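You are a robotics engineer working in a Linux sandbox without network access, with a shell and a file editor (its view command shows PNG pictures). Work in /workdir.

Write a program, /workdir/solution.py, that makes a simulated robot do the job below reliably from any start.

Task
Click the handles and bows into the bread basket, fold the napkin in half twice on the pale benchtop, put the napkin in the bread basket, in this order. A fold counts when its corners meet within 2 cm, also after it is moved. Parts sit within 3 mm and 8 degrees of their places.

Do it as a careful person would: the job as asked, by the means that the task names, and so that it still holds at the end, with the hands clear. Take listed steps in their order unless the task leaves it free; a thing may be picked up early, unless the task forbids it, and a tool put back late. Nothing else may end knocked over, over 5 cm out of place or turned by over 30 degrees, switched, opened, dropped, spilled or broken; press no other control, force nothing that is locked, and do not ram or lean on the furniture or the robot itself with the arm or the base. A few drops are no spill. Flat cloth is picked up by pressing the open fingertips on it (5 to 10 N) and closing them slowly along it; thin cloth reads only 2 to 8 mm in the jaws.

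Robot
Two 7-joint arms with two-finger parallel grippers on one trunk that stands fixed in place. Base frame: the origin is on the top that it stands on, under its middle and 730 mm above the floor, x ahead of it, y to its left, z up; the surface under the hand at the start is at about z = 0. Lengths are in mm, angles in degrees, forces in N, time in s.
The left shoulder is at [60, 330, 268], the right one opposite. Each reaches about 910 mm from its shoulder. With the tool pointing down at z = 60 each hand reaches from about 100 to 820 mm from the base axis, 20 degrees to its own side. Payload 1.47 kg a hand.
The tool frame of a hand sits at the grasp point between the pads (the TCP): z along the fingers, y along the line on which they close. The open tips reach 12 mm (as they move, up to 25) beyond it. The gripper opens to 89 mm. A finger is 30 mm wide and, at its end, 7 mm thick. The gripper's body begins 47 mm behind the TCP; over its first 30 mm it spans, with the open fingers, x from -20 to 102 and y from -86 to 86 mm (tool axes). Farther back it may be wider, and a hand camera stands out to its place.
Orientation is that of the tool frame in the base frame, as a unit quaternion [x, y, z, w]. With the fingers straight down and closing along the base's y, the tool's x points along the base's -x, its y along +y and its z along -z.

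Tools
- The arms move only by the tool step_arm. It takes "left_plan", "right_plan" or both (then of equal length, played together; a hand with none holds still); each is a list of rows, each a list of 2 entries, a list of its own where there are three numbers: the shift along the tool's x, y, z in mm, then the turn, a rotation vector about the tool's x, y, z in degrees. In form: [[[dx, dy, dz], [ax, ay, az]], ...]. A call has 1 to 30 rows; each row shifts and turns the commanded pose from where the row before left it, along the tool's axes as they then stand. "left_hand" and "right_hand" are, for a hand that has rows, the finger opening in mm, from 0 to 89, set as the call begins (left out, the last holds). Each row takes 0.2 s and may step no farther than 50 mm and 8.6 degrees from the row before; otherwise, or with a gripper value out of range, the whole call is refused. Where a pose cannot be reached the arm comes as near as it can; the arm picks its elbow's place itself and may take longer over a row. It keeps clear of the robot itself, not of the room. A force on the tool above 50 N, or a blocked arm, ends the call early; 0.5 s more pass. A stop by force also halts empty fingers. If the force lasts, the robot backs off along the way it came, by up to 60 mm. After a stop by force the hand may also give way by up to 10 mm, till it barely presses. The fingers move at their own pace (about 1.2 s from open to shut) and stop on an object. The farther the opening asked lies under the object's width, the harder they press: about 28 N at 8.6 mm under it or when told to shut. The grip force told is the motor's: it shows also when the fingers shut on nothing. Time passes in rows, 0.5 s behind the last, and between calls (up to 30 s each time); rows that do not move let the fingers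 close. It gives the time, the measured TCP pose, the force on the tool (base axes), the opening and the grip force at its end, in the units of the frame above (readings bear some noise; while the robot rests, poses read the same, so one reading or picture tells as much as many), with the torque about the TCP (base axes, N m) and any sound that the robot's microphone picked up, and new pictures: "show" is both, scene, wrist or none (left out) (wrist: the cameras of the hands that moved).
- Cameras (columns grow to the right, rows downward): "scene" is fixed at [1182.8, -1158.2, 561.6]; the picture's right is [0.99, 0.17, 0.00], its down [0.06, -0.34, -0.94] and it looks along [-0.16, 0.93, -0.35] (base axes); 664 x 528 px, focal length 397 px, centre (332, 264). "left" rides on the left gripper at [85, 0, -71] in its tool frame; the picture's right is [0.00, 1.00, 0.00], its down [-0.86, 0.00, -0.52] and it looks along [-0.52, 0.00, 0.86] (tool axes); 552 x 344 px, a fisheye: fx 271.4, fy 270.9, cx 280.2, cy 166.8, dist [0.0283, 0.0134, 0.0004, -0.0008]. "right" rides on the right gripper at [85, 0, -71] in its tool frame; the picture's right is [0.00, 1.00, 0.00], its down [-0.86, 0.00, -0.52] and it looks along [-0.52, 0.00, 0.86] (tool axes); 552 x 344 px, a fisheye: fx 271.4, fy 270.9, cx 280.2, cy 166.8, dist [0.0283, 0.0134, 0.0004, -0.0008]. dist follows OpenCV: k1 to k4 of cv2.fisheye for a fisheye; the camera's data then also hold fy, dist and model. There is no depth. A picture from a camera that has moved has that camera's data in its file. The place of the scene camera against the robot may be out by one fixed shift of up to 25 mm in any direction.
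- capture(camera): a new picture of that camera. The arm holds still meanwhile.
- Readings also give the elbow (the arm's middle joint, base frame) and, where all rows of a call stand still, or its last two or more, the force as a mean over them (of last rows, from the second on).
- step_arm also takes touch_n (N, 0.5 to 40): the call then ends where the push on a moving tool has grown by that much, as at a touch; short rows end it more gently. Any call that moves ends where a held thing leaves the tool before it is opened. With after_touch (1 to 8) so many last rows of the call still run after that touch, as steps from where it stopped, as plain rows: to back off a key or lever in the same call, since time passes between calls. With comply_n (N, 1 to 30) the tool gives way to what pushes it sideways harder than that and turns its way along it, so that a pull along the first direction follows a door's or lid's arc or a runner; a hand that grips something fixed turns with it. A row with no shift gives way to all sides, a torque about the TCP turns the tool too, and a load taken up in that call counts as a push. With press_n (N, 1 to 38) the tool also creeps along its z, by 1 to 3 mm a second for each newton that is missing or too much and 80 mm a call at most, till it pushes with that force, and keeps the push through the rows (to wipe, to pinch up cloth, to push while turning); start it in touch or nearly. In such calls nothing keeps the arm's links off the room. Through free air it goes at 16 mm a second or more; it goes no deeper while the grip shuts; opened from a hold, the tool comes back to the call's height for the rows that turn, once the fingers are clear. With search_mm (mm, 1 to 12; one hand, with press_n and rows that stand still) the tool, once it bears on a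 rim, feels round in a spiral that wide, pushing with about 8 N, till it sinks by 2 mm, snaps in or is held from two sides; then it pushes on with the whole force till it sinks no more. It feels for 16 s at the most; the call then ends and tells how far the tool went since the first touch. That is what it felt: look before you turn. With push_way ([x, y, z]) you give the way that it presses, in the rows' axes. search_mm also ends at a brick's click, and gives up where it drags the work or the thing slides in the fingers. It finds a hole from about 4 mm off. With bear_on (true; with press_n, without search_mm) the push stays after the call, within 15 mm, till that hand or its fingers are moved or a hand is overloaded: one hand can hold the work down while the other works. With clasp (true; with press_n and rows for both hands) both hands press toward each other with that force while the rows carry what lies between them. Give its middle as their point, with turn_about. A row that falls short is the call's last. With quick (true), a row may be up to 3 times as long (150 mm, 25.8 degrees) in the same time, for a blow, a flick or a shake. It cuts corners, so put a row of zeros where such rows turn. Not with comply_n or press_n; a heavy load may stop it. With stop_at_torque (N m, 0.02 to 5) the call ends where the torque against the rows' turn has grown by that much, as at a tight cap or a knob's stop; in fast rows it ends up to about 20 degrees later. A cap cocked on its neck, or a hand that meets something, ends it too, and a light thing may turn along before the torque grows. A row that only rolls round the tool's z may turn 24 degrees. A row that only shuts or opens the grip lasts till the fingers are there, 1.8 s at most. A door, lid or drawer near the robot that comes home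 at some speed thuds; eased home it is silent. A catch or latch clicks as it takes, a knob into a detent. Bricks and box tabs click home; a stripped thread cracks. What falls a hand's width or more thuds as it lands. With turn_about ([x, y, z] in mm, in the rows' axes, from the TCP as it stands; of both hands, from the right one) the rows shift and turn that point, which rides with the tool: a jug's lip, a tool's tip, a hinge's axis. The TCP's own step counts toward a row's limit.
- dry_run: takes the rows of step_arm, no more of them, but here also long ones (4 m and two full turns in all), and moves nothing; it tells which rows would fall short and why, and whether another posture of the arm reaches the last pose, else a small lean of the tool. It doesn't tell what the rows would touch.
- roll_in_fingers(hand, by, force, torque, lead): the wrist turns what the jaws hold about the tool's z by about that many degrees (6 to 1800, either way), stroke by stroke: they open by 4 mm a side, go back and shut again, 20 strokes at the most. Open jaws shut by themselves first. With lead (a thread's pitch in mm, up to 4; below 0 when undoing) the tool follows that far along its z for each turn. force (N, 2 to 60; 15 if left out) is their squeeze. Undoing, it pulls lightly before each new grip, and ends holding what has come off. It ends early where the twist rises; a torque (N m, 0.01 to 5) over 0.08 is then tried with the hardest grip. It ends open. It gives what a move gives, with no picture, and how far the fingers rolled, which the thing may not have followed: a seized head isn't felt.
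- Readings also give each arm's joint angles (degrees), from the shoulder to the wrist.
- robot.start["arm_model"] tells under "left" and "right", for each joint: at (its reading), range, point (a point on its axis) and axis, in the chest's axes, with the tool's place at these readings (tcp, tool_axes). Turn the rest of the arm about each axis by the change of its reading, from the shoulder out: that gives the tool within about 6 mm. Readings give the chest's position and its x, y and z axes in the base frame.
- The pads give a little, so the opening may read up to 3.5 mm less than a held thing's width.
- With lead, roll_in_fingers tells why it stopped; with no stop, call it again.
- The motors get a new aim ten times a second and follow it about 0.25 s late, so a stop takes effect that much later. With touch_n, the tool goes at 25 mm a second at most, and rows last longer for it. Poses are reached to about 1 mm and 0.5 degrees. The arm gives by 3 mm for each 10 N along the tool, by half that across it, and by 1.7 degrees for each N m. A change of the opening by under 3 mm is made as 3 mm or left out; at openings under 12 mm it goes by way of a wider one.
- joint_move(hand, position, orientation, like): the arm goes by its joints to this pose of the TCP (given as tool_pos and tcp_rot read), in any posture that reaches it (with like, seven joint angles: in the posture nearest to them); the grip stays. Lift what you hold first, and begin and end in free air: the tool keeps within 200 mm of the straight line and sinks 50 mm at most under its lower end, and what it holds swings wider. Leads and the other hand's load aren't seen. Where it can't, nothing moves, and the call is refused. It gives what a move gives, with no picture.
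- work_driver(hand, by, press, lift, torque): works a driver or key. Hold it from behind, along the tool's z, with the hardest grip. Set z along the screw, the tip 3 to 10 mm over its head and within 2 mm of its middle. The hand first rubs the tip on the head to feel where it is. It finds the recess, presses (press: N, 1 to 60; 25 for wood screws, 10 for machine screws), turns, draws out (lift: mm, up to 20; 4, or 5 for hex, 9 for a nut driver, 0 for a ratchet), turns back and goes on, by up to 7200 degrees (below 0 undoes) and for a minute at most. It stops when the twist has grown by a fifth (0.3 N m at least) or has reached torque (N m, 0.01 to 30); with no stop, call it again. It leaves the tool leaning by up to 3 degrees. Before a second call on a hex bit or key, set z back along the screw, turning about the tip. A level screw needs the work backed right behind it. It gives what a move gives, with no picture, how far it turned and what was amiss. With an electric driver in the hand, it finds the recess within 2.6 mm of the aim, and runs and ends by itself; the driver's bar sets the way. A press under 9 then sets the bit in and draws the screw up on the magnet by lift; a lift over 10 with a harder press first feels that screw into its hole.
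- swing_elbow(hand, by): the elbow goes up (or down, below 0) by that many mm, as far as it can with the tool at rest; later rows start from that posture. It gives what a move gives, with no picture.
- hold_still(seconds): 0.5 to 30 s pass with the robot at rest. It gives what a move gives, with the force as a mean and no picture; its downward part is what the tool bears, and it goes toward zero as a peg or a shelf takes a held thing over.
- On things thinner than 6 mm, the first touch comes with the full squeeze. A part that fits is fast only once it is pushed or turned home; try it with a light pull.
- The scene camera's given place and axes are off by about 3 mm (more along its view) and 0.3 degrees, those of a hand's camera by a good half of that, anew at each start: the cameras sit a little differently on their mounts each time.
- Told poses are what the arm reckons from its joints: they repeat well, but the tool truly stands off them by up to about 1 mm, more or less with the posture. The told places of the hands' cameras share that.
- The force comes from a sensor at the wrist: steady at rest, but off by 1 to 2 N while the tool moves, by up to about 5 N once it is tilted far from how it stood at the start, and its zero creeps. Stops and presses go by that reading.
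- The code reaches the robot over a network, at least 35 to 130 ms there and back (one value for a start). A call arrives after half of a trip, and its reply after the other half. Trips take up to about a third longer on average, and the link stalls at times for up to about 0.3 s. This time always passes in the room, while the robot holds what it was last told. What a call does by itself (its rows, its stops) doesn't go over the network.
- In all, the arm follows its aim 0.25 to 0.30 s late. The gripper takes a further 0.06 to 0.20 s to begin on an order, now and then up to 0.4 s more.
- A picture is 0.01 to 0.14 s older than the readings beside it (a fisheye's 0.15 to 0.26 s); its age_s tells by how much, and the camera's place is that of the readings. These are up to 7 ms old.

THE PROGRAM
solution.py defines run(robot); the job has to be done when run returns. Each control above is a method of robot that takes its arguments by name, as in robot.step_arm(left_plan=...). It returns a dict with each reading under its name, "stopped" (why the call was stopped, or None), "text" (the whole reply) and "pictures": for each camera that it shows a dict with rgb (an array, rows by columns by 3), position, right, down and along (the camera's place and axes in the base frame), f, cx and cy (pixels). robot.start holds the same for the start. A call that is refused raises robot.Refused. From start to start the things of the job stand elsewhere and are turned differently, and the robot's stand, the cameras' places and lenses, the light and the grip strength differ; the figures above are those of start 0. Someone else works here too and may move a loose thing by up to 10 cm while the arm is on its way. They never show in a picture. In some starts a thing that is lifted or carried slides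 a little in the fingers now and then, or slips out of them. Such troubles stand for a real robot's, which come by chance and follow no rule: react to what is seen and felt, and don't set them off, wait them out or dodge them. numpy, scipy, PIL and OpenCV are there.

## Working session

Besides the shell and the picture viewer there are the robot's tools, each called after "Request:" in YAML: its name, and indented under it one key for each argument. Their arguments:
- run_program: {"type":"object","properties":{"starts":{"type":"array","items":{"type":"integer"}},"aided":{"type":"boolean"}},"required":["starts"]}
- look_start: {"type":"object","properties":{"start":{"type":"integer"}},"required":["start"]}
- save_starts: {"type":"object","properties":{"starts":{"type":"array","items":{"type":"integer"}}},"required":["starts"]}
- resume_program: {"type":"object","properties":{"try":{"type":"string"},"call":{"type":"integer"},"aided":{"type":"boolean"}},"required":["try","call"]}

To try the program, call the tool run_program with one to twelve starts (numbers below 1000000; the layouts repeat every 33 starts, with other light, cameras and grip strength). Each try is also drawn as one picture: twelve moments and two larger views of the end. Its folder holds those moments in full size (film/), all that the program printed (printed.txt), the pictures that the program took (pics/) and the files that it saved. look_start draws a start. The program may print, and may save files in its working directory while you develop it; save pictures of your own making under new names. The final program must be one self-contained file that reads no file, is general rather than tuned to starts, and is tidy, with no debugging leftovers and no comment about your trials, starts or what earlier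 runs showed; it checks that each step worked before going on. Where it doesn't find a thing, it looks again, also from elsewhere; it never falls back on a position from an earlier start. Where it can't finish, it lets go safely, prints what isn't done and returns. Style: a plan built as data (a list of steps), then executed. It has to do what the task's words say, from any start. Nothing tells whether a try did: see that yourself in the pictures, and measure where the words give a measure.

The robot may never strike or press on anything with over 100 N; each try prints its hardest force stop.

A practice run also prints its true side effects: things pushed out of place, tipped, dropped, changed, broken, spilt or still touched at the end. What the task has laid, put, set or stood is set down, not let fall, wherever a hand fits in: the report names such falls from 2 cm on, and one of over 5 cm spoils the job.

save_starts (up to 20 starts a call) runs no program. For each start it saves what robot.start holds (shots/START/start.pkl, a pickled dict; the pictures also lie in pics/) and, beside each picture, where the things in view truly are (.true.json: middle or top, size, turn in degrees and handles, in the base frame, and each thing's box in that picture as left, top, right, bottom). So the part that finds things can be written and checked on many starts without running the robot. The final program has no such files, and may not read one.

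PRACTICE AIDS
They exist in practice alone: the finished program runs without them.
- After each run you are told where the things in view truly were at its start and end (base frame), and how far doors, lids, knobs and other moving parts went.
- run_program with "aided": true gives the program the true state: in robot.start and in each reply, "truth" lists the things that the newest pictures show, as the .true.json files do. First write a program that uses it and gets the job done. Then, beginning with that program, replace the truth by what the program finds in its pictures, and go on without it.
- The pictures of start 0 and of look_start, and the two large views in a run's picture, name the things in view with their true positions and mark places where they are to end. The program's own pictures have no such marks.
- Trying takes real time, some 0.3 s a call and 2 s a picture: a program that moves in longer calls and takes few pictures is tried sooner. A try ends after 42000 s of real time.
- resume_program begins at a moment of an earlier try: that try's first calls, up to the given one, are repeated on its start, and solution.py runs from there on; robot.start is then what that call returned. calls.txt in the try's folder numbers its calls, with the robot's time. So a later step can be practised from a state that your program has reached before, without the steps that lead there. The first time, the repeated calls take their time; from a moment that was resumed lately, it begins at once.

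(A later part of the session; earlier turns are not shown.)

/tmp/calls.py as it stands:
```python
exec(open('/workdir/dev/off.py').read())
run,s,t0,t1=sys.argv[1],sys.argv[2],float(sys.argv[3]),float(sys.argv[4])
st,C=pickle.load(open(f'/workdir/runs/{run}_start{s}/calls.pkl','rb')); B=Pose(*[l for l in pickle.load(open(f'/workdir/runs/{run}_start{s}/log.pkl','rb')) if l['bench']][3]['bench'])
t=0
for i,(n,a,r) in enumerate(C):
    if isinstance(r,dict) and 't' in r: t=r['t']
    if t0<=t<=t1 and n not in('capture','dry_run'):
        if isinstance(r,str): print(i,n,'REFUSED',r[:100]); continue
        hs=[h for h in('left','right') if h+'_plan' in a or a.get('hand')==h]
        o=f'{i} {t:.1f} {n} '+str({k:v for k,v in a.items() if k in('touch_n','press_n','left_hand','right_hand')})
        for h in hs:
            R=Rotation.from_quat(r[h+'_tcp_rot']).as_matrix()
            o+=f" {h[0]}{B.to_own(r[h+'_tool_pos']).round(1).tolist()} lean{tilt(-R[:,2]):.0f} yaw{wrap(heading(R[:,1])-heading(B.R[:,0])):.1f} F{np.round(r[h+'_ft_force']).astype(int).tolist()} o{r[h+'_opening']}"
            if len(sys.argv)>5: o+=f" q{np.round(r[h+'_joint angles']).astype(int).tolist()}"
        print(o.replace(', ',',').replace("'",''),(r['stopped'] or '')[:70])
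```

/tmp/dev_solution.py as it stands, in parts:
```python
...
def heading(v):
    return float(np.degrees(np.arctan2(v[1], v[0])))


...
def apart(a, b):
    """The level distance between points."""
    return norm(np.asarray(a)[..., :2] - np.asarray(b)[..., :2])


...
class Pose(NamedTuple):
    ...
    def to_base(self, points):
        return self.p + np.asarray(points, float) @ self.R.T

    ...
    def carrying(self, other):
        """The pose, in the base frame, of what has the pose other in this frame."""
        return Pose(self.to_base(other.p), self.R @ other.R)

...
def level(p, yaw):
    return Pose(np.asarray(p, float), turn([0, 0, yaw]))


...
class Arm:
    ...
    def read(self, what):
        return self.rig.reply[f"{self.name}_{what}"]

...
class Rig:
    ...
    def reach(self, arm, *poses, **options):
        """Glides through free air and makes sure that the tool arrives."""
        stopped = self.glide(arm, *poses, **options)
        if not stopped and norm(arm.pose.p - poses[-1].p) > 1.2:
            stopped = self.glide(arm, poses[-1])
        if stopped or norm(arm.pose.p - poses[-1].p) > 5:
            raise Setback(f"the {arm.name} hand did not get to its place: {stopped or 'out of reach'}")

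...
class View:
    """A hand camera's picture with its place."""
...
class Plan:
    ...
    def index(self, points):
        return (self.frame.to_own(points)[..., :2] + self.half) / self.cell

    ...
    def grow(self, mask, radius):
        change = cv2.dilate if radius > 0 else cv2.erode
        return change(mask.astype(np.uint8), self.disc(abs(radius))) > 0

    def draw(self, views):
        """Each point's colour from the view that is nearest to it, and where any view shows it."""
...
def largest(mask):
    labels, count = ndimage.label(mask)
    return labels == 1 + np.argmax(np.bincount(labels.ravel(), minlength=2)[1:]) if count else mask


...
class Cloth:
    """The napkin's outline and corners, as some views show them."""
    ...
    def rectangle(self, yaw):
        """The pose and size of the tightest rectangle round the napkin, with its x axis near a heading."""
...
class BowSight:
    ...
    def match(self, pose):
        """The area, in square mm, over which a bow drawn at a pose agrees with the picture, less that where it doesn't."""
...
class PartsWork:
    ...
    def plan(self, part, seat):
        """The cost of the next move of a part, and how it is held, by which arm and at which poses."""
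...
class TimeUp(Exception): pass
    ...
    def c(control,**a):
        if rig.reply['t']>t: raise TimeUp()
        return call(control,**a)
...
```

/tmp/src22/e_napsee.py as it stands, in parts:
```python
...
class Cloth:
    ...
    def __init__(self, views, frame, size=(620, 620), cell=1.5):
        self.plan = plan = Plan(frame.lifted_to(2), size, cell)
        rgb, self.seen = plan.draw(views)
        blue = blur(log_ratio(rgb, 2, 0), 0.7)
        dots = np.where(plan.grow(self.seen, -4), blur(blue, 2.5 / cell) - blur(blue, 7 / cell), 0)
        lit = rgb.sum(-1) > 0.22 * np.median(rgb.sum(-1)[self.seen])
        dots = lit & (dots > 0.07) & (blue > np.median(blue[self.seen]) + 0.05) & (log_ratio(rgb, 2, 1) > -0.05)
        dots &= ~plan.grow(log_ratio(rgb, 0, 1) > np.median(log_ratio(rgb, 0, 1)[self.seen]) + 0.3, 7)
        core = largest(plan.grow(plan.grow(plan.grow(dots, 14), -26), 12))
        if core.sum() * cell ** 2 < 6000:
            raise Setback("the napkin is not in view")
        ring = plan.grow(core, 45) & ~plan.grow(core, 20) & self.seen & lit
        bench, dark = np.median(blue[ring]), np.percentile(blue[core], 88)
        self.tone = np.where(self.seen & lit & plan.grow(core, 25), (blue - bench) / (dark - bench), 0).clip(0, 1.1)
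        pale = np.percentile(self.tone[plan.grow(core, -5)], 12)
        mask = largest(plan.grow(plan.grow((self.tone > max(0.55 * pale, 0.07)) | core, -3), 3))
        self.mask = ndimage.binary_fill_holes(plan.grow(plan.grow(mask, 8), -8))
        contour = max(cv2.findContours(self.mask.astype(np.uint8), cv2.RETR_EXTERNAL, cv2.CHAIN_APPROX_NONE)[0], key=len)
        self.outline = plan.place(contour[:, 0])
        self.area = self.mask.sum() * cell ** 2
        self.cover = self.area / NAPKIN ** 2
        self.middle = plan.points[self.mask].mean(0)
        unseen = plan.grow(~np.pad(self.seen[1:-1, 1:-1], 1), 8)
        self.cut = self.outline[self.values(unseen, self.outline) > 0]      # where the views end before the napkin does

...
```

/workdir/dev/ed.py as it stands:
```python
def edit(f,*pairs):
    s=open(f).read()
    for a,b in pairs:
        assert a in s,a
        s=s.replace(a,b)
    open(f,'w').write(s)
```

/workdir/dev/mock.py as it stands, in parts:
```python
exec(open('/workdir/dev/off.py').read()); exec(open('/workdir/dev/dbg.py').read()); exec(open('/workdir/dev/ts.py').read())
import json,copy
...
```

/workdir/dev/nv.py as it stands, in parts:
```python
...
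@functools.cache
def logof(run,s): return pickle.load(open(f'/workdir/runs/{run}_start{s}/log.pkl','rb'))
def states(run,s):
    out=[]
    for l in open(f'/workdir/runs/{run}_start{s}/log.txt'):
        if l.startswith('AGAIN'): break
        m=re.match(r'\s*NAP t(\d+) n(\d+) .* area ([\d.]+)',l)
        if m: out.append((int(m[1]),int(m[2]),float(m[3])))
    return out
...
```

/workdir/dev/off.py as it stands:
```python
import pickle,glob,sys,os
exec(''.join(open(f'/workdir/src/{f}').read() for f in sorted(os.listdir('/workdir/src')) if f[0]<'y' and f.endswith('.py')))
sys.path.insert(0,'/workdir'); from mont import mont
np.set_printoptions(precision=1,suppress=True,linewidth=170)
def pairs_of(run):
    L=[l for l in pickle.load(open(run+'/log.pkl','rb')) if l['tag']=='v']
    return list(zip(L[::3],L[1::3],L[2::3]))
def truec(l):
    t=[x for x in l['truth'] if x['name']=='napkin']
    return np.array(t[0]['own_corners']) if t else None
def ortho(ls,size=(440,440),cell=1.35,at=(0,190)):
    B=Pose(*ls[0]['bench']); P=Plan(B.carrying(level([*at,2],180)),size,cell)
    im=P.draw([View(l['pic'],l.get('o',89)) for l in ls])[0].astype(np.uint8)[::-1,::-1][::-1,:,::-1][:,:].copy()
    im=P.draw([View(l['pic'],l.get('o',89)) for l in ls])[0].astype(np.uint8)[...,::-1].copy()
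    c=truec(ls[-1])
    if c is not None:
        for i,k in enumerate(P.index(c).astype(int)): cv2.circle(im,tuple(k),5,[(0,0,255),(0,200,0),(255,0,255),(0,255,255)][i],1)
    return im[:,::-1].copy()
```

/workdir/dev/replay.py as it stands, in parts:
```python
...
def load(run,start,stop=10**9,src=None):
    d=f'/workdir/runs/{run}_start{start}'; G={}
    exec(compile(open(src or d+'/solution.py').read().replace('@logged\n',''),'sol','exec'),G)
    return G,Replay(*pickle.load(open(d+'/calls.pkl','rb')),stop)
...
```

```bash
cd /workdir; python3 /tmp/calls.py 127 160 815 850 | cut -c1-200; python3 - <<'E'
import re,glob,collections
for f in sorted(glob.glob('/workdir/runs/12[17]_start*/log.txt')+glob.glob('/workdir/runs/11[6-9]_start*/log.txt')):
    L=open(f).read().split('\n'); out=[]
    R=[float(m) for l in L if l.startswith('   pinch 32') for m in re.findall(r"', ([\d.]+)\)",l)]
    if not R: continue
    mode=collections.Counter(R).most_common(1)[0][0]
    for i,l in enumerate(L):
        m=re.match(r"   pinch (32|40|48) .*', ([\d.]+)\)",l)
        if m and 1.3<float(m[2])<mode-.2:
            nxt=' '.join(L[i+1:i+6]); out.append(f"{m[2]}{'X' if 'left the' in nxt else ''}")
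    lost=sum('napkin has left the fingers' in l or ('left the tool' in l and 'napkin has left' not in L[i+1] and any('pinch' in x for x in L[i-4:i])) for i,l in enumerate(L))
    print(f[14:17],f[23:26],len(R),mode,' '.join(out),'lost',lost,end=' | ')
E
```

```text
519 817.1 step_arm {touch_n: 4} l[-33.4,76.0,26.2] lean0 yaw45.0 F[1,-1,0] o32.0 stopped in row 9 (left hand): the force on the tool changed by as much
520 818.5 step_arm {press_n: 7} l[-34.5,76.0,26.0] lean0 yaw45.0 F[0,0,7] o32.4 
521 820.9 step_arm {left_hand: 0.0,press_n: 7} l[-34.7,76.7,25.8] lean0 yaw45.1 F[-1,-1,7] o1.4 
522 821.9 step_arm {} l[-33.2,76.3,29.1] lean0 yaw45.1 F[1,0,-1] o1.4 
523 826.6 step_arm {} l[125.8,129.4,301.0] lean0 yaw89.9 F[1,0,-1] o1.4 r[-88.0,129.7,299.9] lean0 yaw180.0 F[0,0,0] o2.2 
524 828.4 step_arm {touch_n: 4} l[142.5,129.6,301.4] lean0 yaw89.9 F[3,-2,-1] o1.4 r[-102.3,129.4,300.0] lean1 yaw-179.5 F[-2,2,0] o2.2 stopped in row 6 (left hand): the force on the tool changed by a
525 832.0 step_arm {} l[138.4,-25.2,248.4] lean0 yaw90.3 F[2,-2,-1] o1.4 r[-103.8,-22.3,260.9] lean4 yaw179.5 F[-2,2,0] o2.2 
526 833.6 step_arm {} l[139.3,23.0,183.9] lean0 yaw90.3 F[2,-2,-1] o1.4 r[-103.0,20.2,193.5] lean4 yaw179.6 F[-2,2,0] o2.2 
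527 835.4 step_arm {right_hand: 45.0} r[-103.6,20.0,193.4] lean4 yaw179.7 F[0,0,0] o45.4 
528 836.9 step_arm {} r[-102.9,24.8,263.5] lean4 yaw179.7 F[0,0,0] o45.4 
529 840.2 joint_move {} r[108.3,220.9,330.0] lean3 yaw-134.7 F[0,0,0] o45.4 
530 841.8 step_arm {right_hand: 0.0} r[108.9,221.9,330.3] lean3 yaw-134.7 F[0,0,0] o0.0 
532 843.4 step_arm {right_hand: 0.0} r[38.3,151.0,331.1] lean3 yaw-134.5 F[0,0,0] o0.0 
534 844.8 step_arm {right_hand: 0.0} r[-32.5,79.9,329.4] lean3 yaw-134.7 F[0,0,0] o0.0 
536 847.2 joint_move {} r[-457.0,413.2,280.4] lean0 yaw109.9 F[0,0,0] o0.0 
537 849.7 step_arm {} l[124.5,131.7,220.1] lean0 yaw90.2 F[1,0,-1] o1.4 
116 101 4 2.0  lost 0 | 116 103 16 2.2  lost 0 | 116 104 14 2.0 1.6 lost 0 | 116 106 6 1.9  lost 1 | 116 113 15 2.0  lost 1 | 116 117 16 2.1 1.6X 1.6 lost 1 | 116 118 17 1.9 1.6 lost 1 | 116 119 18 2.0 1.5 lost 1 | 116 129 12 2.1  lost 1 | 116 142 6 1.9  lost 0 | 116 149 6 2.2  lost 0 | 116 99/ 18 2.0  lost 1 | 118 121 14 2.0 1.5 1.5 1.5 1.5 lost 0 | 118 131 2 0.8  lost 0 | 118 136 15 2.1  lost 0 | 118 146 15 2.3 1.7 1.7 lost 0 | 118 162 7 2.1  lost 0 | 119 108 21 2.0 1.5 1.5 lost 0 | 119 112 22 1.9 1.6 1.6 lost 1 | 119 113 20 2.0 1.6 lost 0 | 119 116 21 2.0 1.6 lost 0 | 119 117 6 2.1 1.6 lost 0 | 119 118 20 1.9 1.6 1.6 lost 2 | 119 119 22 2.0 1.5 lost 0 | 119 122 25 1.9  lost 0 | 119 125 20 1.9 1.6 lost 0 | 119 129 23 2.1 1.7 lost 0 | 119 132 19 2.0  lost 0 | 119 136 20 2.1  lost 0 | 121 112 31 1.9 1.6 lost 0 | 121 125 28 1.9 1.6 lost 0 | 121 129 24 2.1 1.7 1.7 1.7 lost 2 | 121 136 20 2.1  lost 1 | 121 146 24 2.1 1.7 1.7 lost 1 | 121 149 27 2.2 1.4X 1.4 lost 3 | 121 150 25 2.0 1.6 1.6 lost 1 | 121 152 27 2.0 1.6 1.6 1.6 lost 3 | 121 155 30 2.0  lost 0 | 121 158 31 2.0 1.7 1.7 lost 0 | 121 160 29 2.2 1.4 1.4 lost 0 | 121 163 30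 1.9  lost 0 | 127 101 32 2.0 1.7 1.7X lost 2 | 127 104 33 2.0 1.6 1.6 1.6X lost 1 | 127 105 30 2.0  lost 0 | 127 106 30 1.9 1.6X lost 1 | 127 108 30 2.0 1.5 lost 0 | 127 109 28 1.9  lost 0 | 127 112 36 1.9 1.6 lost 0 | 127 113 26 2.0 1.6 lost 0 | 127 116 26 2.0 1.6 1.6 1.6 lost 0 | 127 119 26 2.0  lost 1 | 127 160 3 0.0  lost 0 | 127 169 27 2.2  lost 1 | 
```

```bash
cd /workdir; python3 - <<'E'
import pickle
st,C=pickle.load(open('runs/127_start160/calls.pkl','rb'))
for i in (525,526,537,538,539):
    n,a,r=C[i]; print(i,n,{k:len(v) if 'plan' in k else v for k,v in a.items()},r['stopped'],[x[:250] for x in r['text'].split('\n') if not x.startswith(('left_','right_','chest'))], r['left_joint angles'],r['right_joint angles'])
E
grep -n "def rows" -A22 src/c_arm.py | cut -c1-170; grep -h "left the tool" runs/12[17]_start*/log.txt runs/11[6-9]_start*/log.txt | wc -l
```

```text
525 step_arm {'left_plan': 30, 'right_plan': 30} None ['t: 832.0', 'right hand out of reach, approached as far as the arm can: row 15 (row 15: joint 1 at its end (1 is at the shoulder); short by 12.0 mm and 2.0 degrees)', "left joints allow a turn about the tool's z of: [150.0, -190.0]", "right joints allow a turn about the tool's z of: [170.0, -180.0]"] [31.6, -1.7, -8.4, 115.4, -0.4, 66.6, -21.7] [175.4, -64.9, -91.0, 52.9, -70.2, 100.2, 6.2]
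526 step_arm {'left_plan': 5, 'right_plan': 5} None ['t: 833.6', "left joints allow a turn about the tool's z of: [150.0, -190.0]", "right joints allow a turn about the tool's z of: [180.0, -190.0]"] [34.0, -1.3, -5.2, 125.9, -0.2, 55.7, -16.1] [158.4, -68.1, -89.1, 79.3, -70.4, 91.1, 14.3]
537 step_arm {'left_plan': 10} None ['t: 849.7', "left joints allow a turn about the tool's z of: [170.0, -170.0]"] [39.6, -4.4, 3.1, 123.2, 0.6, 61.4, -2.7] [-24.5, 23.0, -1.0, 78.2, 0.4, 78.8, -0.3]
538 step_arm {'left_plan': 30, 'touch_n': 12} None ['t: 856.3', "left joints allow a turn about the tool's z of: [190.0, -170.0]"] [44.8, 9.1, 8.9, 129.4, -1.7, 41.9, 9.7] [-24.5, 23.0, -1.0, 78.2, 0.4, 78.8, -0.3]
539 step_arm {'left_plan': 10, 'touch_n': 12} None ['t: 858.9', "left joints allow a turn about the tool's z of: [230.0, -170.0]"] [46.9, 14.9, 9.5, 129.0, -3.7, 36.6, 14.0] [-24.5, 23.0, -1.0, 78.2, 0.4, 78.8, -0.3]
243:    def rows(self, paths, stride, swing):
244-        """The rows that take each arm along its poses, all arms in step."""
245-        plans = {arm: [] for arm in paths}
246-        now = {arm: arm.pose for arm in paths}
247-        for goals in zip(*paths.values()):
248-            legs = {arm: (goal.p - now[arm].p, turn_of(now[arm].R.T @ goal.R)) for arm, goal in zip(paths, goals)}
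249-            count = max(int(max(norm(shift) / stride, norm(spin) / swing)) + 1 for shift, spin in legs.values())
250-            for (arm, (shift, spin)), goal in zip(legs.items(), goals):
251-                for i in range(count):
252-                    own = shift @ now[arm].R @ turn(spin * i / count)
253-                    plans[arm].append([(own / count).tolist(), (spin / count).tolist()])
254-                now[arm] = goal
255-        return plans
256-
257-    def play(self, plans, opening=None, **options):
258-        """Runs rows; tells why they were stopped, if they were."""
259-        for first in range(0, max(map(len, plans.values())), 30):
260-            args = {f"{arm.name}_plan": rows[first:first + 30] for arm, rows in plans.items()}
261-            if opening is not None:
262-                args.update({f"{arm.name}_hand": float(opening) for arm in plans})
263-            for arm in plans:
264-                arm.parked = False
265-            if self.call("step_arm", **args, **options)["stopped"]:
56
```

```bash
cd /workdir; python3 - <<'E'
import pickle,glob,re
for d in sorted(glob.glob('runs/127_start*')):
    st,C=pickle.load(open(d+'/calls.pkl','rb')); t0=float(re.search(r'NAPKIN ([\d.]+)',open(d+'/log.txt').read())[1]); 
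    slim=[(n,a,r if isinstance(r,str) else {k:v for k,v in r.items() if k!='pictures'}) for n,a,r in C]; pickle.dump(slim,open(d+'/slim.pkl','wb'))
    for n,a,r in C:
        if n=='step_arm' and isinstance(r,dict) and r['t']>t0 and 'out of reach' in r['text']:
            m=re.search(r'(\w+) hand out of reach.*?\((.*)',r['text']); print(d[-3:],r['t'],[len(v) for k,v in a.items() if 'plan' in k],r['left_opening'],r['right_opening'],m[1],m[2][:110])
E
python3 /tmp/calls.py 127 160 850 875 | cut -c1-160
```

```text
101 582.6 [4] 0.0 0.0 left row 3: the arm would meet the other arm; short by 25.0 mm and 0.0 degrees)
101 583.4 [2] 0.0 0.0 left row 1: the arm would meet the other arm; short by 24.0 mm and 1.0 degrees)
104 1720.8 [30, 30] 2.9 8.8 right row 15: joint 1 at its end (1 is at the shoulder); short by 6.0 mm and 1.0 degrees)
108 618.0 [4] 0.0 0.0 left row 3: the arm would meet the other arm; short by 21.0 mm and 0.0 degrees)
109 950.4 [5] 0.0 1.9 left row 4: the arm would meet the other arm; short by 8.0 mm and 0.0 degrees)
109 951.2 [2] 0.0 1.9 left row 1: the arm would meet the other arm; short by 7.0 mm and 0.0 degrees)
109 1078.0 [2] 44.9 1.9 left row 1: the arm would meet the other arm; short by 5.0 mm and 0.0 degrees)
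113 841.3 [4] 0.0 33.9 left row 3: the arm would meet the other arm; short by 8.0 mm and 0.0 degrees)
113 842.2 [2] 0.0 33.9 left row 1: the arm would meet the other arm; short by 8.0 mm and 1.0 degrees)
113 1576.9 [5] 2.3 0.0 right row 1: the arm would meet the other arm; short by 10.0 mm and 0.0 degrees)
113 1577.8 [4] 2.3 0.0 right row 1: the arm would meet the other arm; short by 33.0 mm and 0.0 degrees)
113 1581.4 [5] 2.3 0.0 right row 2: the arm would meet the other arm; short by 29.0 mm and 0.0 degrees)
113 1582.2 [4] 2.3 0.0 right row 1: the arm would meet the other arm; short by 30.0 mm and 0.0 degrees)
119 1339.9 [5] 0.0 2.0 left row 4: the arm would meet the other arm; short by 6.0 mm and 0.0 degrees)
119 1340.7 [2] 0.0 2.0 left row 1: the arm would meet the other arm; short by 6.0 mm and 0.0 degrees)
119 1344.2 [5] 0.0 2.0 left row 3: the arm would meet the other arm; short by 9.0 mm and 0.0 degrees)
119 1345.0 [3] 0.0 2.0 left row 1: the arm would meet the other arm; short by 19.0 mm and 0.0 degrees)
119 2000.3 [25, 25] 2.9 2.0 left row 7: the arm would meet the other arm; short by 3.0 mm and 1.0 degrees)
119 2003.5 [30, 30] 2.9 2.0 left row 1: the arm would meet the other arm; short by 15.0 mm and 4.0 degrees)
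119 2007.0 [16, 16] 2.9 2.0 left row 15: the arm is stretched; short by 14.0 mm and 0.0 degrees)
119 2010.8 [5] 44.9 2.0 left row 3: the arm would meet the other arm; short by 15.0 mm and 0.0 degrees)
119 2011.8 [4] 44.9 2.0 left row 1: the arm would meet the other arm; short by 34.0 mm and 0.0 degrees)
119 2065.9 [4] 0.0 0.0 left row 3: the arm would meet the other arm; short by 12.0 mm and 0.0 degrees)
119 2066.7 [2] 0.0 0.0 left row 1: the arm would meet the other arm; short by 13.0 mm and 0.0 degrees)
160 832.0 [30, 30] 1.4 2.2 right row 15: joint 1 at its end (1 is at the shoulder); short by 12.0 mm and 2.0 degrees)
538 856.3 step_arm {touch_n: 12} l[113.6,216.4,97.4] lean0 yaw90.2 F[1,0,-1] o1.4 
539 858.9 step_arm {touch_n: 12} l[110.2,240.9,61.0] lean0 yaw90.3 F[1,0,-1] o1.4 
540 860.5 step_arm {left_hand: 34.0} l[110.2,240.9,61.0] lean0 yaw90.3 F[1,0,-1] o33.5 
541 862.1 step_arm {} l[109.3,240.6,130.8] lean0 yaw90.2 F[1,0,-1] o33.5 
542 863.7 step_arm {} l[109.3,240.6,190.7] lean0 yaw90.3 F[1,0,-1] o33.5 
543 865.5 joint_move {} l[131.8,130.7,326.3] lean18 yaw135.4 F[1,-1,0] o33.5 
544 866.5 step_arm {left_hand: 0.0} l[131.0,132.6,326.5] lean18 yaw135.4 F[1,0,0] o0.0 
546 868.0 step_arm {left_hand: 0.0} l[59.7,202.1,325.9] lean18 yaw135.0 F[1,0,-1] o0.0 
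548 869.4 step_arm {left_hand: 0.0} l[-10.5,272.0,326.1] lean18 yaw135.1 F[1,0,-1] o0.0 
```

```bash
cd /workdir; cat > /tmp/sv.py <<'E'
exec(open('/workdir/dev/off.py').read())
import re
tiles=[]; run=sys.argv[1]
for spec in sys.argv[2:]:
    s,ts=spec.split(':'); L=pickle.load(open(f'/workdir/runs/{run}_start{s}/log.pkl','rb')); txt=open(f'/workdir/runs/{run}_start{s}/log.txt').read()
    for t in ts.split(','):
        n=int(re.search(rf'NAP t{t} n(\d+)',txt)[1]); ls=[l for l in L[n-3:n] if L[n-1]['t']-l['t']<8]
        im=ortho(ls,(420,380),1.1,(10,165)).astype(float); im=(im*210/np.percentile(im,95)).clip(0,255).astype(np.uint8); cv2.putText(im,f'{s} t{t}',(4,14),0,.5,(0,0,255),1); tiles.append(im)
while len(tiles)%4: tiles.append(0*tiles[0])
cv2.imwrite('/tmp/sv.png',np.vstack([np.hstack(tiles[i:i+4]) for i in range(0,len(tiles),4)]))
E
python3 /tmp/sv.py 127 112:922,1000,1077,1153,1556,1634,1801,1876 104:1161,1304,1463,2153 106:1144,1963,2245,1349
```

```text
(no output)
```

View /tmp/sv.png

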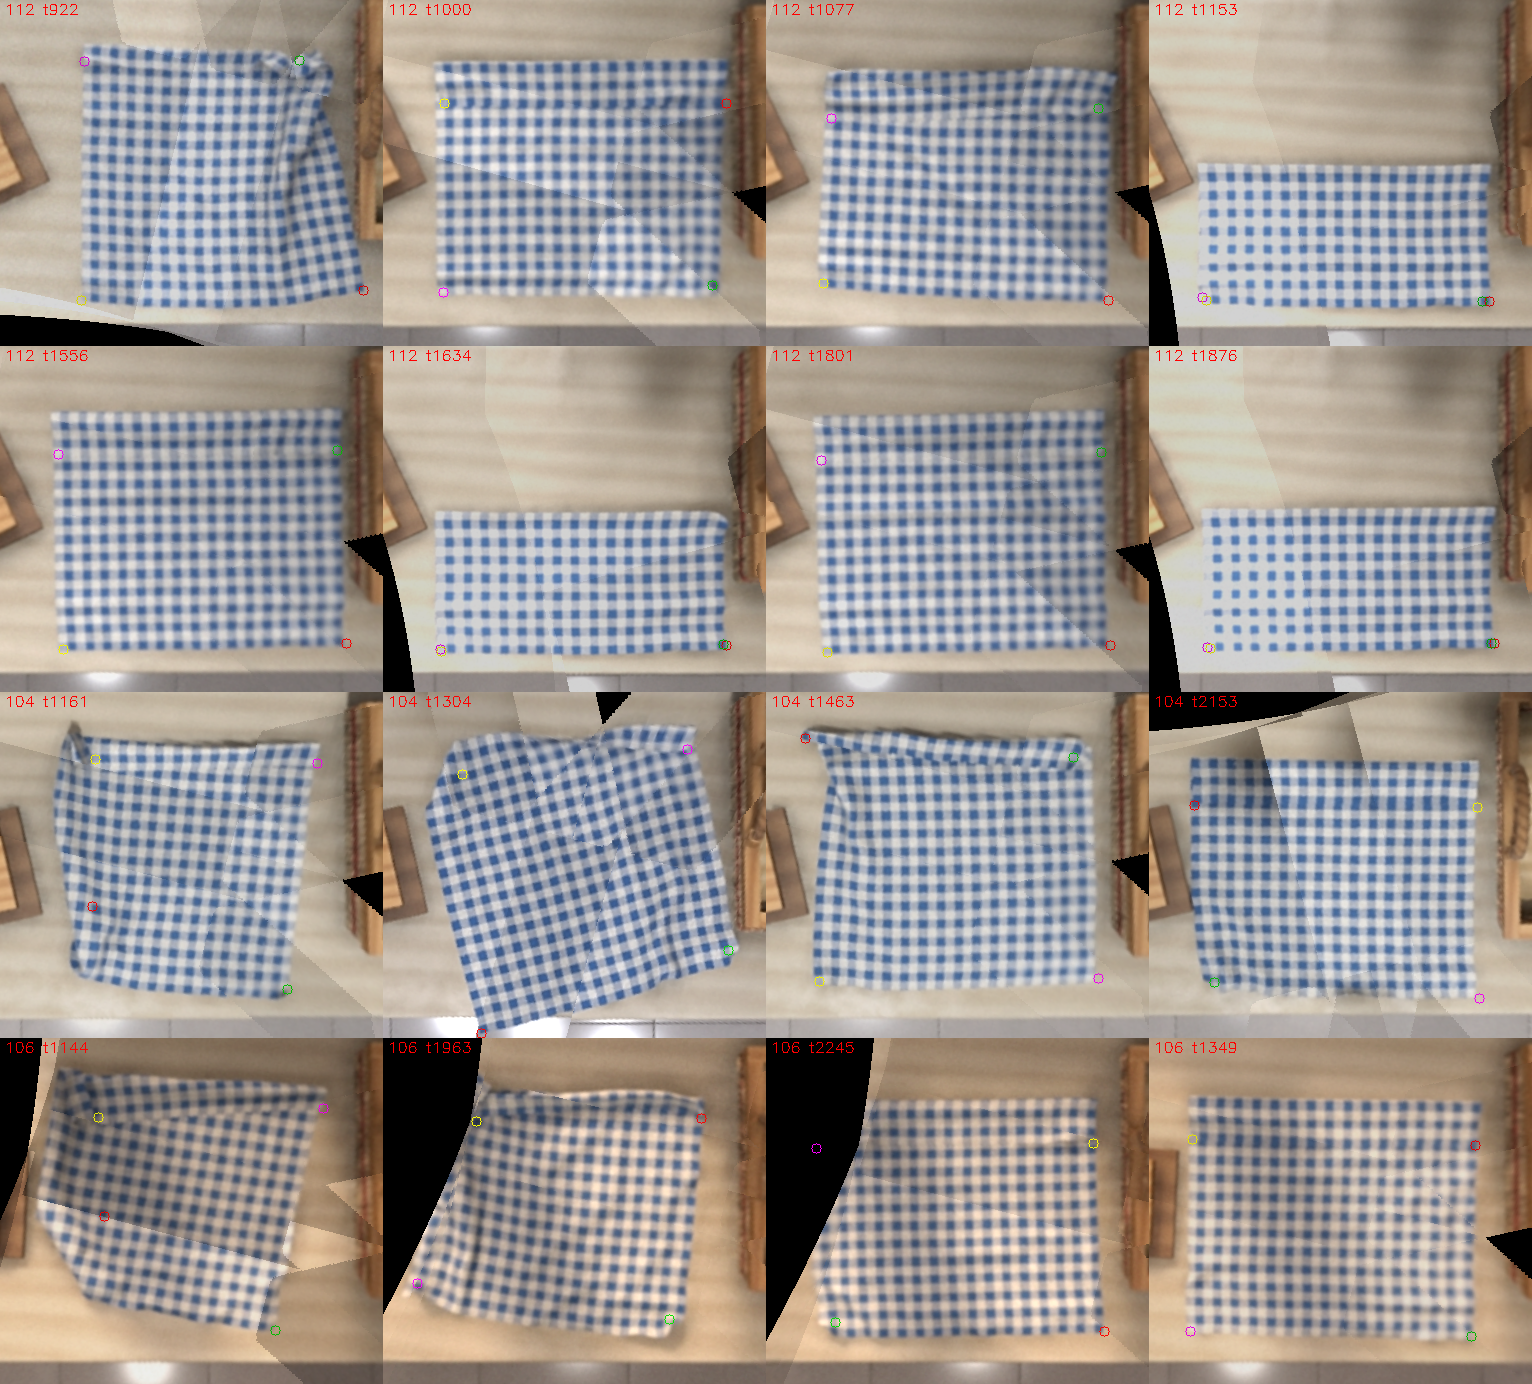

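```bash
cd /workdir; cat > /tmp/col.py <<'E'
exec(open('/workdir/dev/off.py').read())
import re
S=[]
for d in sorted(glob.glob('/workdir/runs/127_start*')):
    L=pickle.load(open(d+'/log.pkl','rb')); T=open(d+'/log.txt').read().split('\n')
    for i,l in enumerate(T):
        m=re.match(r'  NAP t(\d+) n(\d+)',l)
        if m and ('fold the napkin in half' in T[i+1] or '== smooth' in T[i-1]):
            n=int(m[2]); ls=[x for x in L[n-4:n] if L[n-1]['t']-x['t']<3.5]; S.append(dict(start=d[-3:],t=int(m[1]),ls=ls,line=l+T[i+1]))
pickle.dump(S,open('/workdir/strips127.pkl','wb')); print(len(S),[len(s['ls']) for s in S])
E
python3 /tmp/col.py; cat > /tmp/mk2.py <<'E'
exec(open('/workdir/dev/off.py').read())
S=[s for s in pickle.load(open('/workdir/strips127.pkl','rb')) if s['start']=='112'][:4]; a=[];b=[];c=[]
for s in S:
    ls=s['ls']; B=Pose(*ls[0]['bench']); V=[View(l['pic'],l['o'],Pose(*l['mount'])) for l in ls]; C=Cloth(V,B.carrying(level([19,95,0],0)))
    print(C.rectangle(heading(B.R[:,0]))[1]); rgb=C.plan.draw(V)[0]; im=rgb.astype(np.uint8)[...,::-1].copy()
    cv2.polylines(im,[C.plan.index(C.outline).astype(np.int32)],True,(0,0,255)); a.append(im[::-1][90:320,20:400]); b.append(cv2.cvtColor((np.sqrt(C.tone)*230).astype(np.uint8),cv2.COLOR_GRAY2BGR)[::-1][90:320,20:400]); c.append(cv2.resize(ls[0]['pic']['rgb'][...,::-1],(380,237)))
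cv2.imwrite('/tmp/sv.png',np.vstack([np.hstack(a),np.hstack(b),np.hstack(c)]))
E
python3 /tmp/mk2.py
```

```text
30 [2, 2, 2, 2, 2, 2, 2, 2, 2, 2, 2, 2, 2, 2, 2, 2, 2, 2, 2, 2, 2, 2, 2, 2, 2, 2, 2, 2, 2, 2]
[231.5 159.6]
[228.  157.5]
[226.5 157. ]
[228.8 158.5]
```

View /tmp/sv.png

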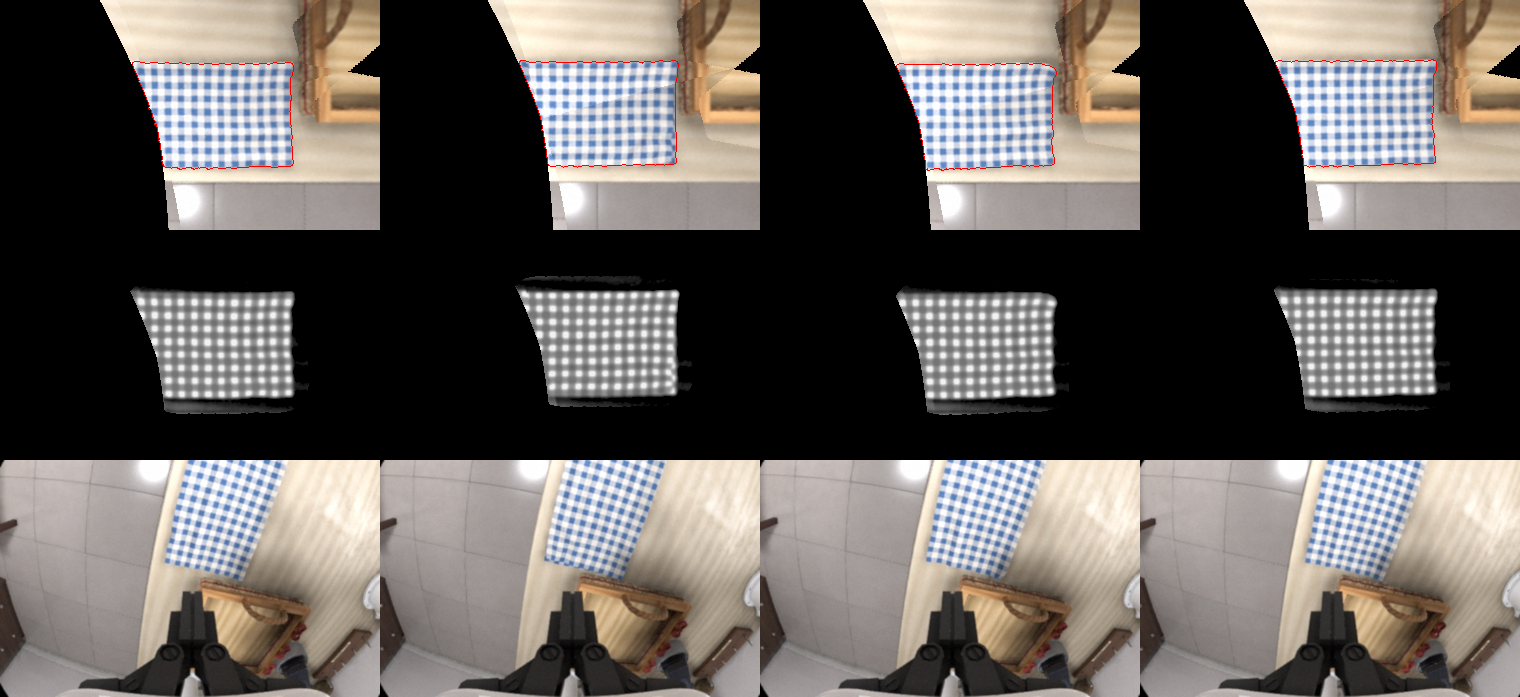

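```bash
cd /workdir; cat > /tmp/col.py <<'E'
exec(open('/workdir/dev/off.py').read())
import re
S=[]
for d in sorted(glob.glob('/workdir/runs/127_start*')):
    L=pickle.load(open(d+'/log.pkl','rb')); T=open(d+'/log.txt').read().split('\n'); last=0
    for i,l in enumerate(T):
        m=re.match(r'  NAP t(\d+) n(\d+)',l)
        if m and ('fold the napkin in half' in T[i+1] or '== smooth' in T[i-1]):
            n=int(m[2]); S.append(dict(start=d[-3:],t=int(m[1]),ls=L[last:n],line=l+T[i+1]))
        m=re.search(r' t(\d+) n(\d+)',l)
        if m: last=int(m[2])
pickle.dump(S,open('/workdir/strips127.pkl','wb')); print(len(S),[(s['start'],''.join(l['arm'][0] for l in s['ls'])) for s in S])
E
python3 /tmp/col.py; python3 /tmp/mk2.py; grep -n "    def look" -A42 src/c_arm.py | cut -c1-190
```

```text
30 [('101', 'llllll'), ('105', 'llllll'), ('105', 'llll'), ('105', 'llll'), ('105', 'llll'), ('105', 'llllll'), ('108', 'llllll'), ('108', 'llllll'), ('108', 'llllll'), ('109', 'llllll'), ('109', 'llllll'), ('112', 'llllll'), ('112', 'llllll'), ('112', 'llllll'), ('112', 'llllll'), ('112', 'llllll'), ('112', 'llllll'), ('113', 'llllll'), ('113', 'llllll'), ('113', 'll'), ('116', 'rrrrrr'), ('116', 'rr'), ('116', 'rrrrrr'), ('116', 'rrll'), ('119', 'llllll'), ('119', 'llllll'), ('119', 'll'), ('169', 'llllll'), ('169', 'llll'), ('169', 'llllll')]
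[333. 177.]
[320.1 169.2]
[328.5 174. ]
[332.4 178.5]
396:    def look(self, target, distance, shifts=((0, 0),), arms=None, yaws=range(0, 360, 30)):
397-        """Views of a target from the easiest pose, with the camera shifted sideways and ahead by each of some amounts."""
398-        options = []
399-        for arm, yaw, slant in itertools.product(arms or self.arms, yaws, (0, 15, 30, 45)):
400-            R = pointing(yaw, slant - SIGHT)
401-            eye = target + distance * (np.cos(np.radians(slant)) * UP - np.sin(np.radians(slant)) * way(yaw))
402-            poses = [Pose(eye - R @ CAMERA.p + aside * R[:, 1] + ahead * way(yaw), R) for aside, ahead in shifts]
403-            if min(room(pose, 0, self.boxes) for pose in poses) < 20:
404-                continue
405-            moving = 0.3 * (arm.parked and not self.other(arm).parked) + norm(turn_of(arm.pose.R.T @ R)) / 600
406-            stale = sum(apart(p, target) < 40 and abs(wrap(yaw - tried)) < 50 for p, tried in self.vain_looks)
407-            options.append((arm.strain(*poses) + (slant / 22) ** 2 + moving + 3 * stale, arm, yaw, poses))
408-        for _, arm, yaw, poses in cheapest(options)[:6]:
409-            with contextlib.suppress(Setback):
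410-                self.travel(arm, *poses)
411-                self.looks.append((target, yaw))
412-                views = []
413-                for pose in poses:
414-                    self.reach(arm, pose, opening=0)
415-                    views.append(self.see(arm))
416-                return views
417-        raise Setback(f"no hand can look at {target.round()}")
418-
419-
```

View /tmp/sv.png

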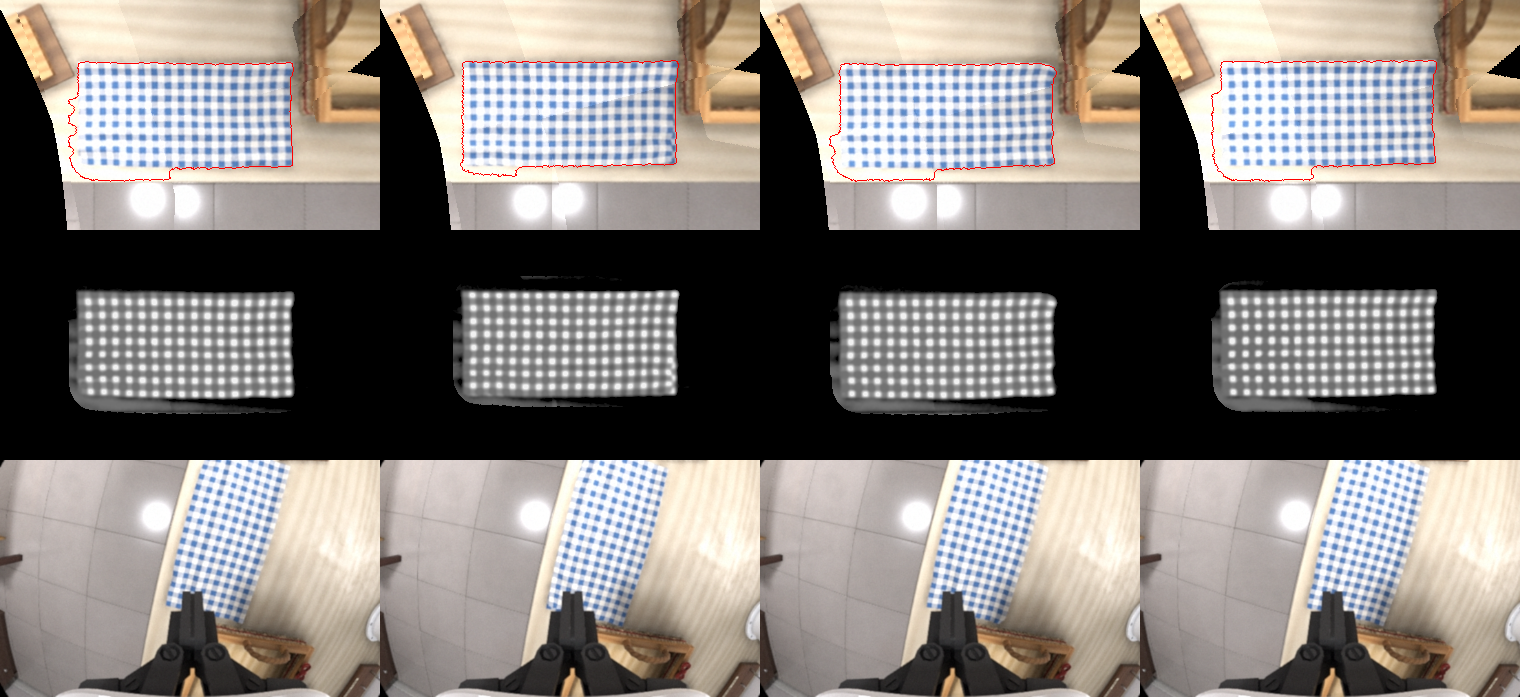

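```bash
cd /workdir; rm -rf /tmp/src23; cp -r src /tmp/src23; cp -r src dev/src23; python3 - <<'E'
exec(open('dev/ed.py').read())
edit('src/e_napsee.py',("""        mask = largest(plan.grow(plan.grow((self.tone > max(0.55 * pale, 0.07)) | core, -3), 3))
""","""        self.tone[plan.grow(plan.grow(rgb[..., 0] > 248, -7), 7) & ~core] = 0      # in glare the bench is as white as the cloth
        mask = largest(plan.grow(plan.grow((self.tone > max(0.55 * pale, 0.07)) | core, -3), 3))
"""))
E
cat > /tmp/st.py <<'E'
exec(open('/workdir/dev/off.py').read())
for s in pickle.load(open('/workdir/strips127.pkl','rb')):
    ls=s['ls']; B=Pose(*ls[0]['bench']); V=[View(l['pic'],l['o'],Pose(*l['mount'])) for l in ls]; C=Cloth(V,B.carrying(level([10,95,0],0))); f,size=C.rectangle(heading(B.R[:,0]))
    notch=[apart(f.to_base([x*size[0]/2,-size[1]/2,0]),C.outline).min() for x in(1,-1)]
    print(s['start'],s['t'],size.round(),np.round(notch),s['line'].split(' d')[1][:24],s['line'].split('rect')[1][:14])
E
python3 /tmp/st.py; python3 /tmp/calls.py 127 108 1548 1557 | cut -c1-250; python3 /tmp/calls.py 127 109 980 994 q| cut -c1-330
```

```text
101 1529 [319. 160.] [4. 6.] [9,310,310,310,310,2] ar  [319,160]done
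105 1731 [316. 157.] [ 3. 10.] [310,309,15,8,318,316] a  [316,158]done
105 1778 [320. 155.] [6. 4.] [308,304,15,7,315,311] a  [320,155]   p
105 1825 [319. 157.] [3. 6.] [310,305,15,7,318,313] a  [320,157]   p
105 1874 [318. 157.] [3. 6.] [307,303,15,7,316,311] a  [319,157]   p
105 2494 [319. 158.] [4. 4.] [312,313,1,6,312,313] ar  [318,157]done
108 890 [318. 159.] [4. 5.] [9,317,310,310,302,8] ar  [318,159]done
108 1365 [319. 159.] [4. 5.] [310,315,12,5,306,311] a  [319,160]done
108 1818 [315. 159.] [7. 7.] [3,308,308,310,310,7] ar  [314,159]done
109 1853 [320. 157.] [4. 6.] [316,317,7,2,309,310] ar  [320,157]done
109 2286 [319. 156.] [4. 5.] [314,316,1,4,314,316] ar  [319,156]done
112 1153 [321. 158.] [3. 9.] [9,316,312,308,303,5] ar  [333,177]setb
112 1317 [320. 158.] [5. 8.] [17,318,315,306,303,4] a  [320,169]setb
112 1634 [320. 157.] [6. 7.] [5,315,314,311,310,3] ar  [327,174]setb
112 1876 [318. 158.] [ 3. 11.] [5,316,313,313,310,4] ar  [333,178]setb
112 2043 [324. 156.] [ 3. 14.] [18,324,315,309,300,13]   [326,160]setb
112 2205 [321. 159.] [6. 6.] [10,321,317,311,307,6] a  [323,160]done
113 998 [319. 159.] [7. 5.] [6,317,315,311,309,2] ar  [320,158]done
113 1344 [317. 159.] [6. 6.] [314,310,5,5,313,309] ar  [318,159]done
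113 1391 [318. 158.] [10.  4.] [309,310,5,2,304,305] ar  [318,158]   p
116 831 [319. 167.] [ 7. 13.] [38,305,310,314,319,5] a  [319,167]setb
116 991 [322. 160.] [5. 7.] [10,320,312,311,303,8] a  [322,160]done
116 1049 [320. 161.] [3. 6.] [11,313,308,311,306,5] a  [320,160]   p
116 1648 [320. 165.] [5. 7.] [6,315,307,309,301,8] ar  [320,165]done
119 1141 [319. 160.] [5. 4.] [311,317,3,10,308,314] a  [319,160]done
119 1654 [318. 159.] [4. 6.] [314,320,12,6,306,312] a  [318,158]done
119 1696 [318. 159.] [ 4. 12.] [312,314,9,2,308,310] ar  [318,158]   p
169 1057 [320. 158.] [3. 2.] [311,319,9,9,302,310] ar  [320,158]done
169 1122 [317. 159.] [6. 2.] [306,313,6,7,300,307] ar  [317,158]   p
169 1744 [320. 158.] [5. 5.] [310,317,6,7,306,313] ar  [318,158]done
955 1549.3 step_arm {} l[53.4,238.6,112.4] lean0 yaw-179.5 F[1,4,-2] o2.8 r[-50.6,240.9,115.5] lean1 yaw89.2 F[-2,-4,1] o6.8 
956 1550.9 step_arm {} l[54.4,286.0,47.7] lean0 yaw-179.7 F[2,2,-2] o2.8 r[-50.0,287.6,49.8] lean0 yaw89.1 F[-4,-2,2] o6.8 
957 1552.5 step_arm {right_hand: 45.0} r[-50.4,287.0,50.1] lean0 yaw89.1 F[0,-3,1] o44.8 
958 1554.0 step_arm {} r[-48.8,292.9,107.9] lean2 yaw88.8 F[5,-6,-24] o44.8 
959 1555.4 step_arm {} r[-51.4,298.6,132.3] lean4 yaw88.3 F[1,-1,-2] o44.8 stopped in row 3 (left hand): the force on the tool passed its limit a
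960 1556.6 joint_move {} r[-43.9,252.3,159.2] lean2 yaw97.6 F[1,2,0] o44.8 stopped (left hand): the force on the tool passed its limit at 50 N (t
604 980.2 step_arm {touch_n: 4} l[-112.3,137.2,27.1] lean0 yaw-177.1 F[0,0,1] o40.1 q[45,56,-2,66,1,58,91] stopped in row 9 (left hand): the force on the tool changed by as much
605 981.6 step_arm {press_n: 7} l[-112.9,137.0,26.6] lean0 yaw-177.1 F[-1,0,7] o40.3 q[45,56,-2,66,2,58,91] 
606 987.4 step_arm {left_hand: 0.0,press_n: 7} l[-114.3,136.8,27.0] lean1 yaw-176.8 F[0,0,7] o1.9 q[45,56,-2,66,2,57,91] 
607 988.4 step_arm {} l[-111.4,137.3,29.3] lean0 yaw-176.8 F[0,0,0] o1.9 q[45,55,-2,67,1,58,92] 
608 992.6 step_arm {} l[35.9,77.0,242.3] lean5 yaw-138.7 F[1,1,2] o1.9 q[46,15,-12,95,7,74,119] r[-51.0,200.0,240.0] lean6 yaw-137.3 F[0,0,1] o1.9 q[24,-10,2,127,-2,57,-61] stopped in row 19 (left hand): the force on the tool passed its limit 
```

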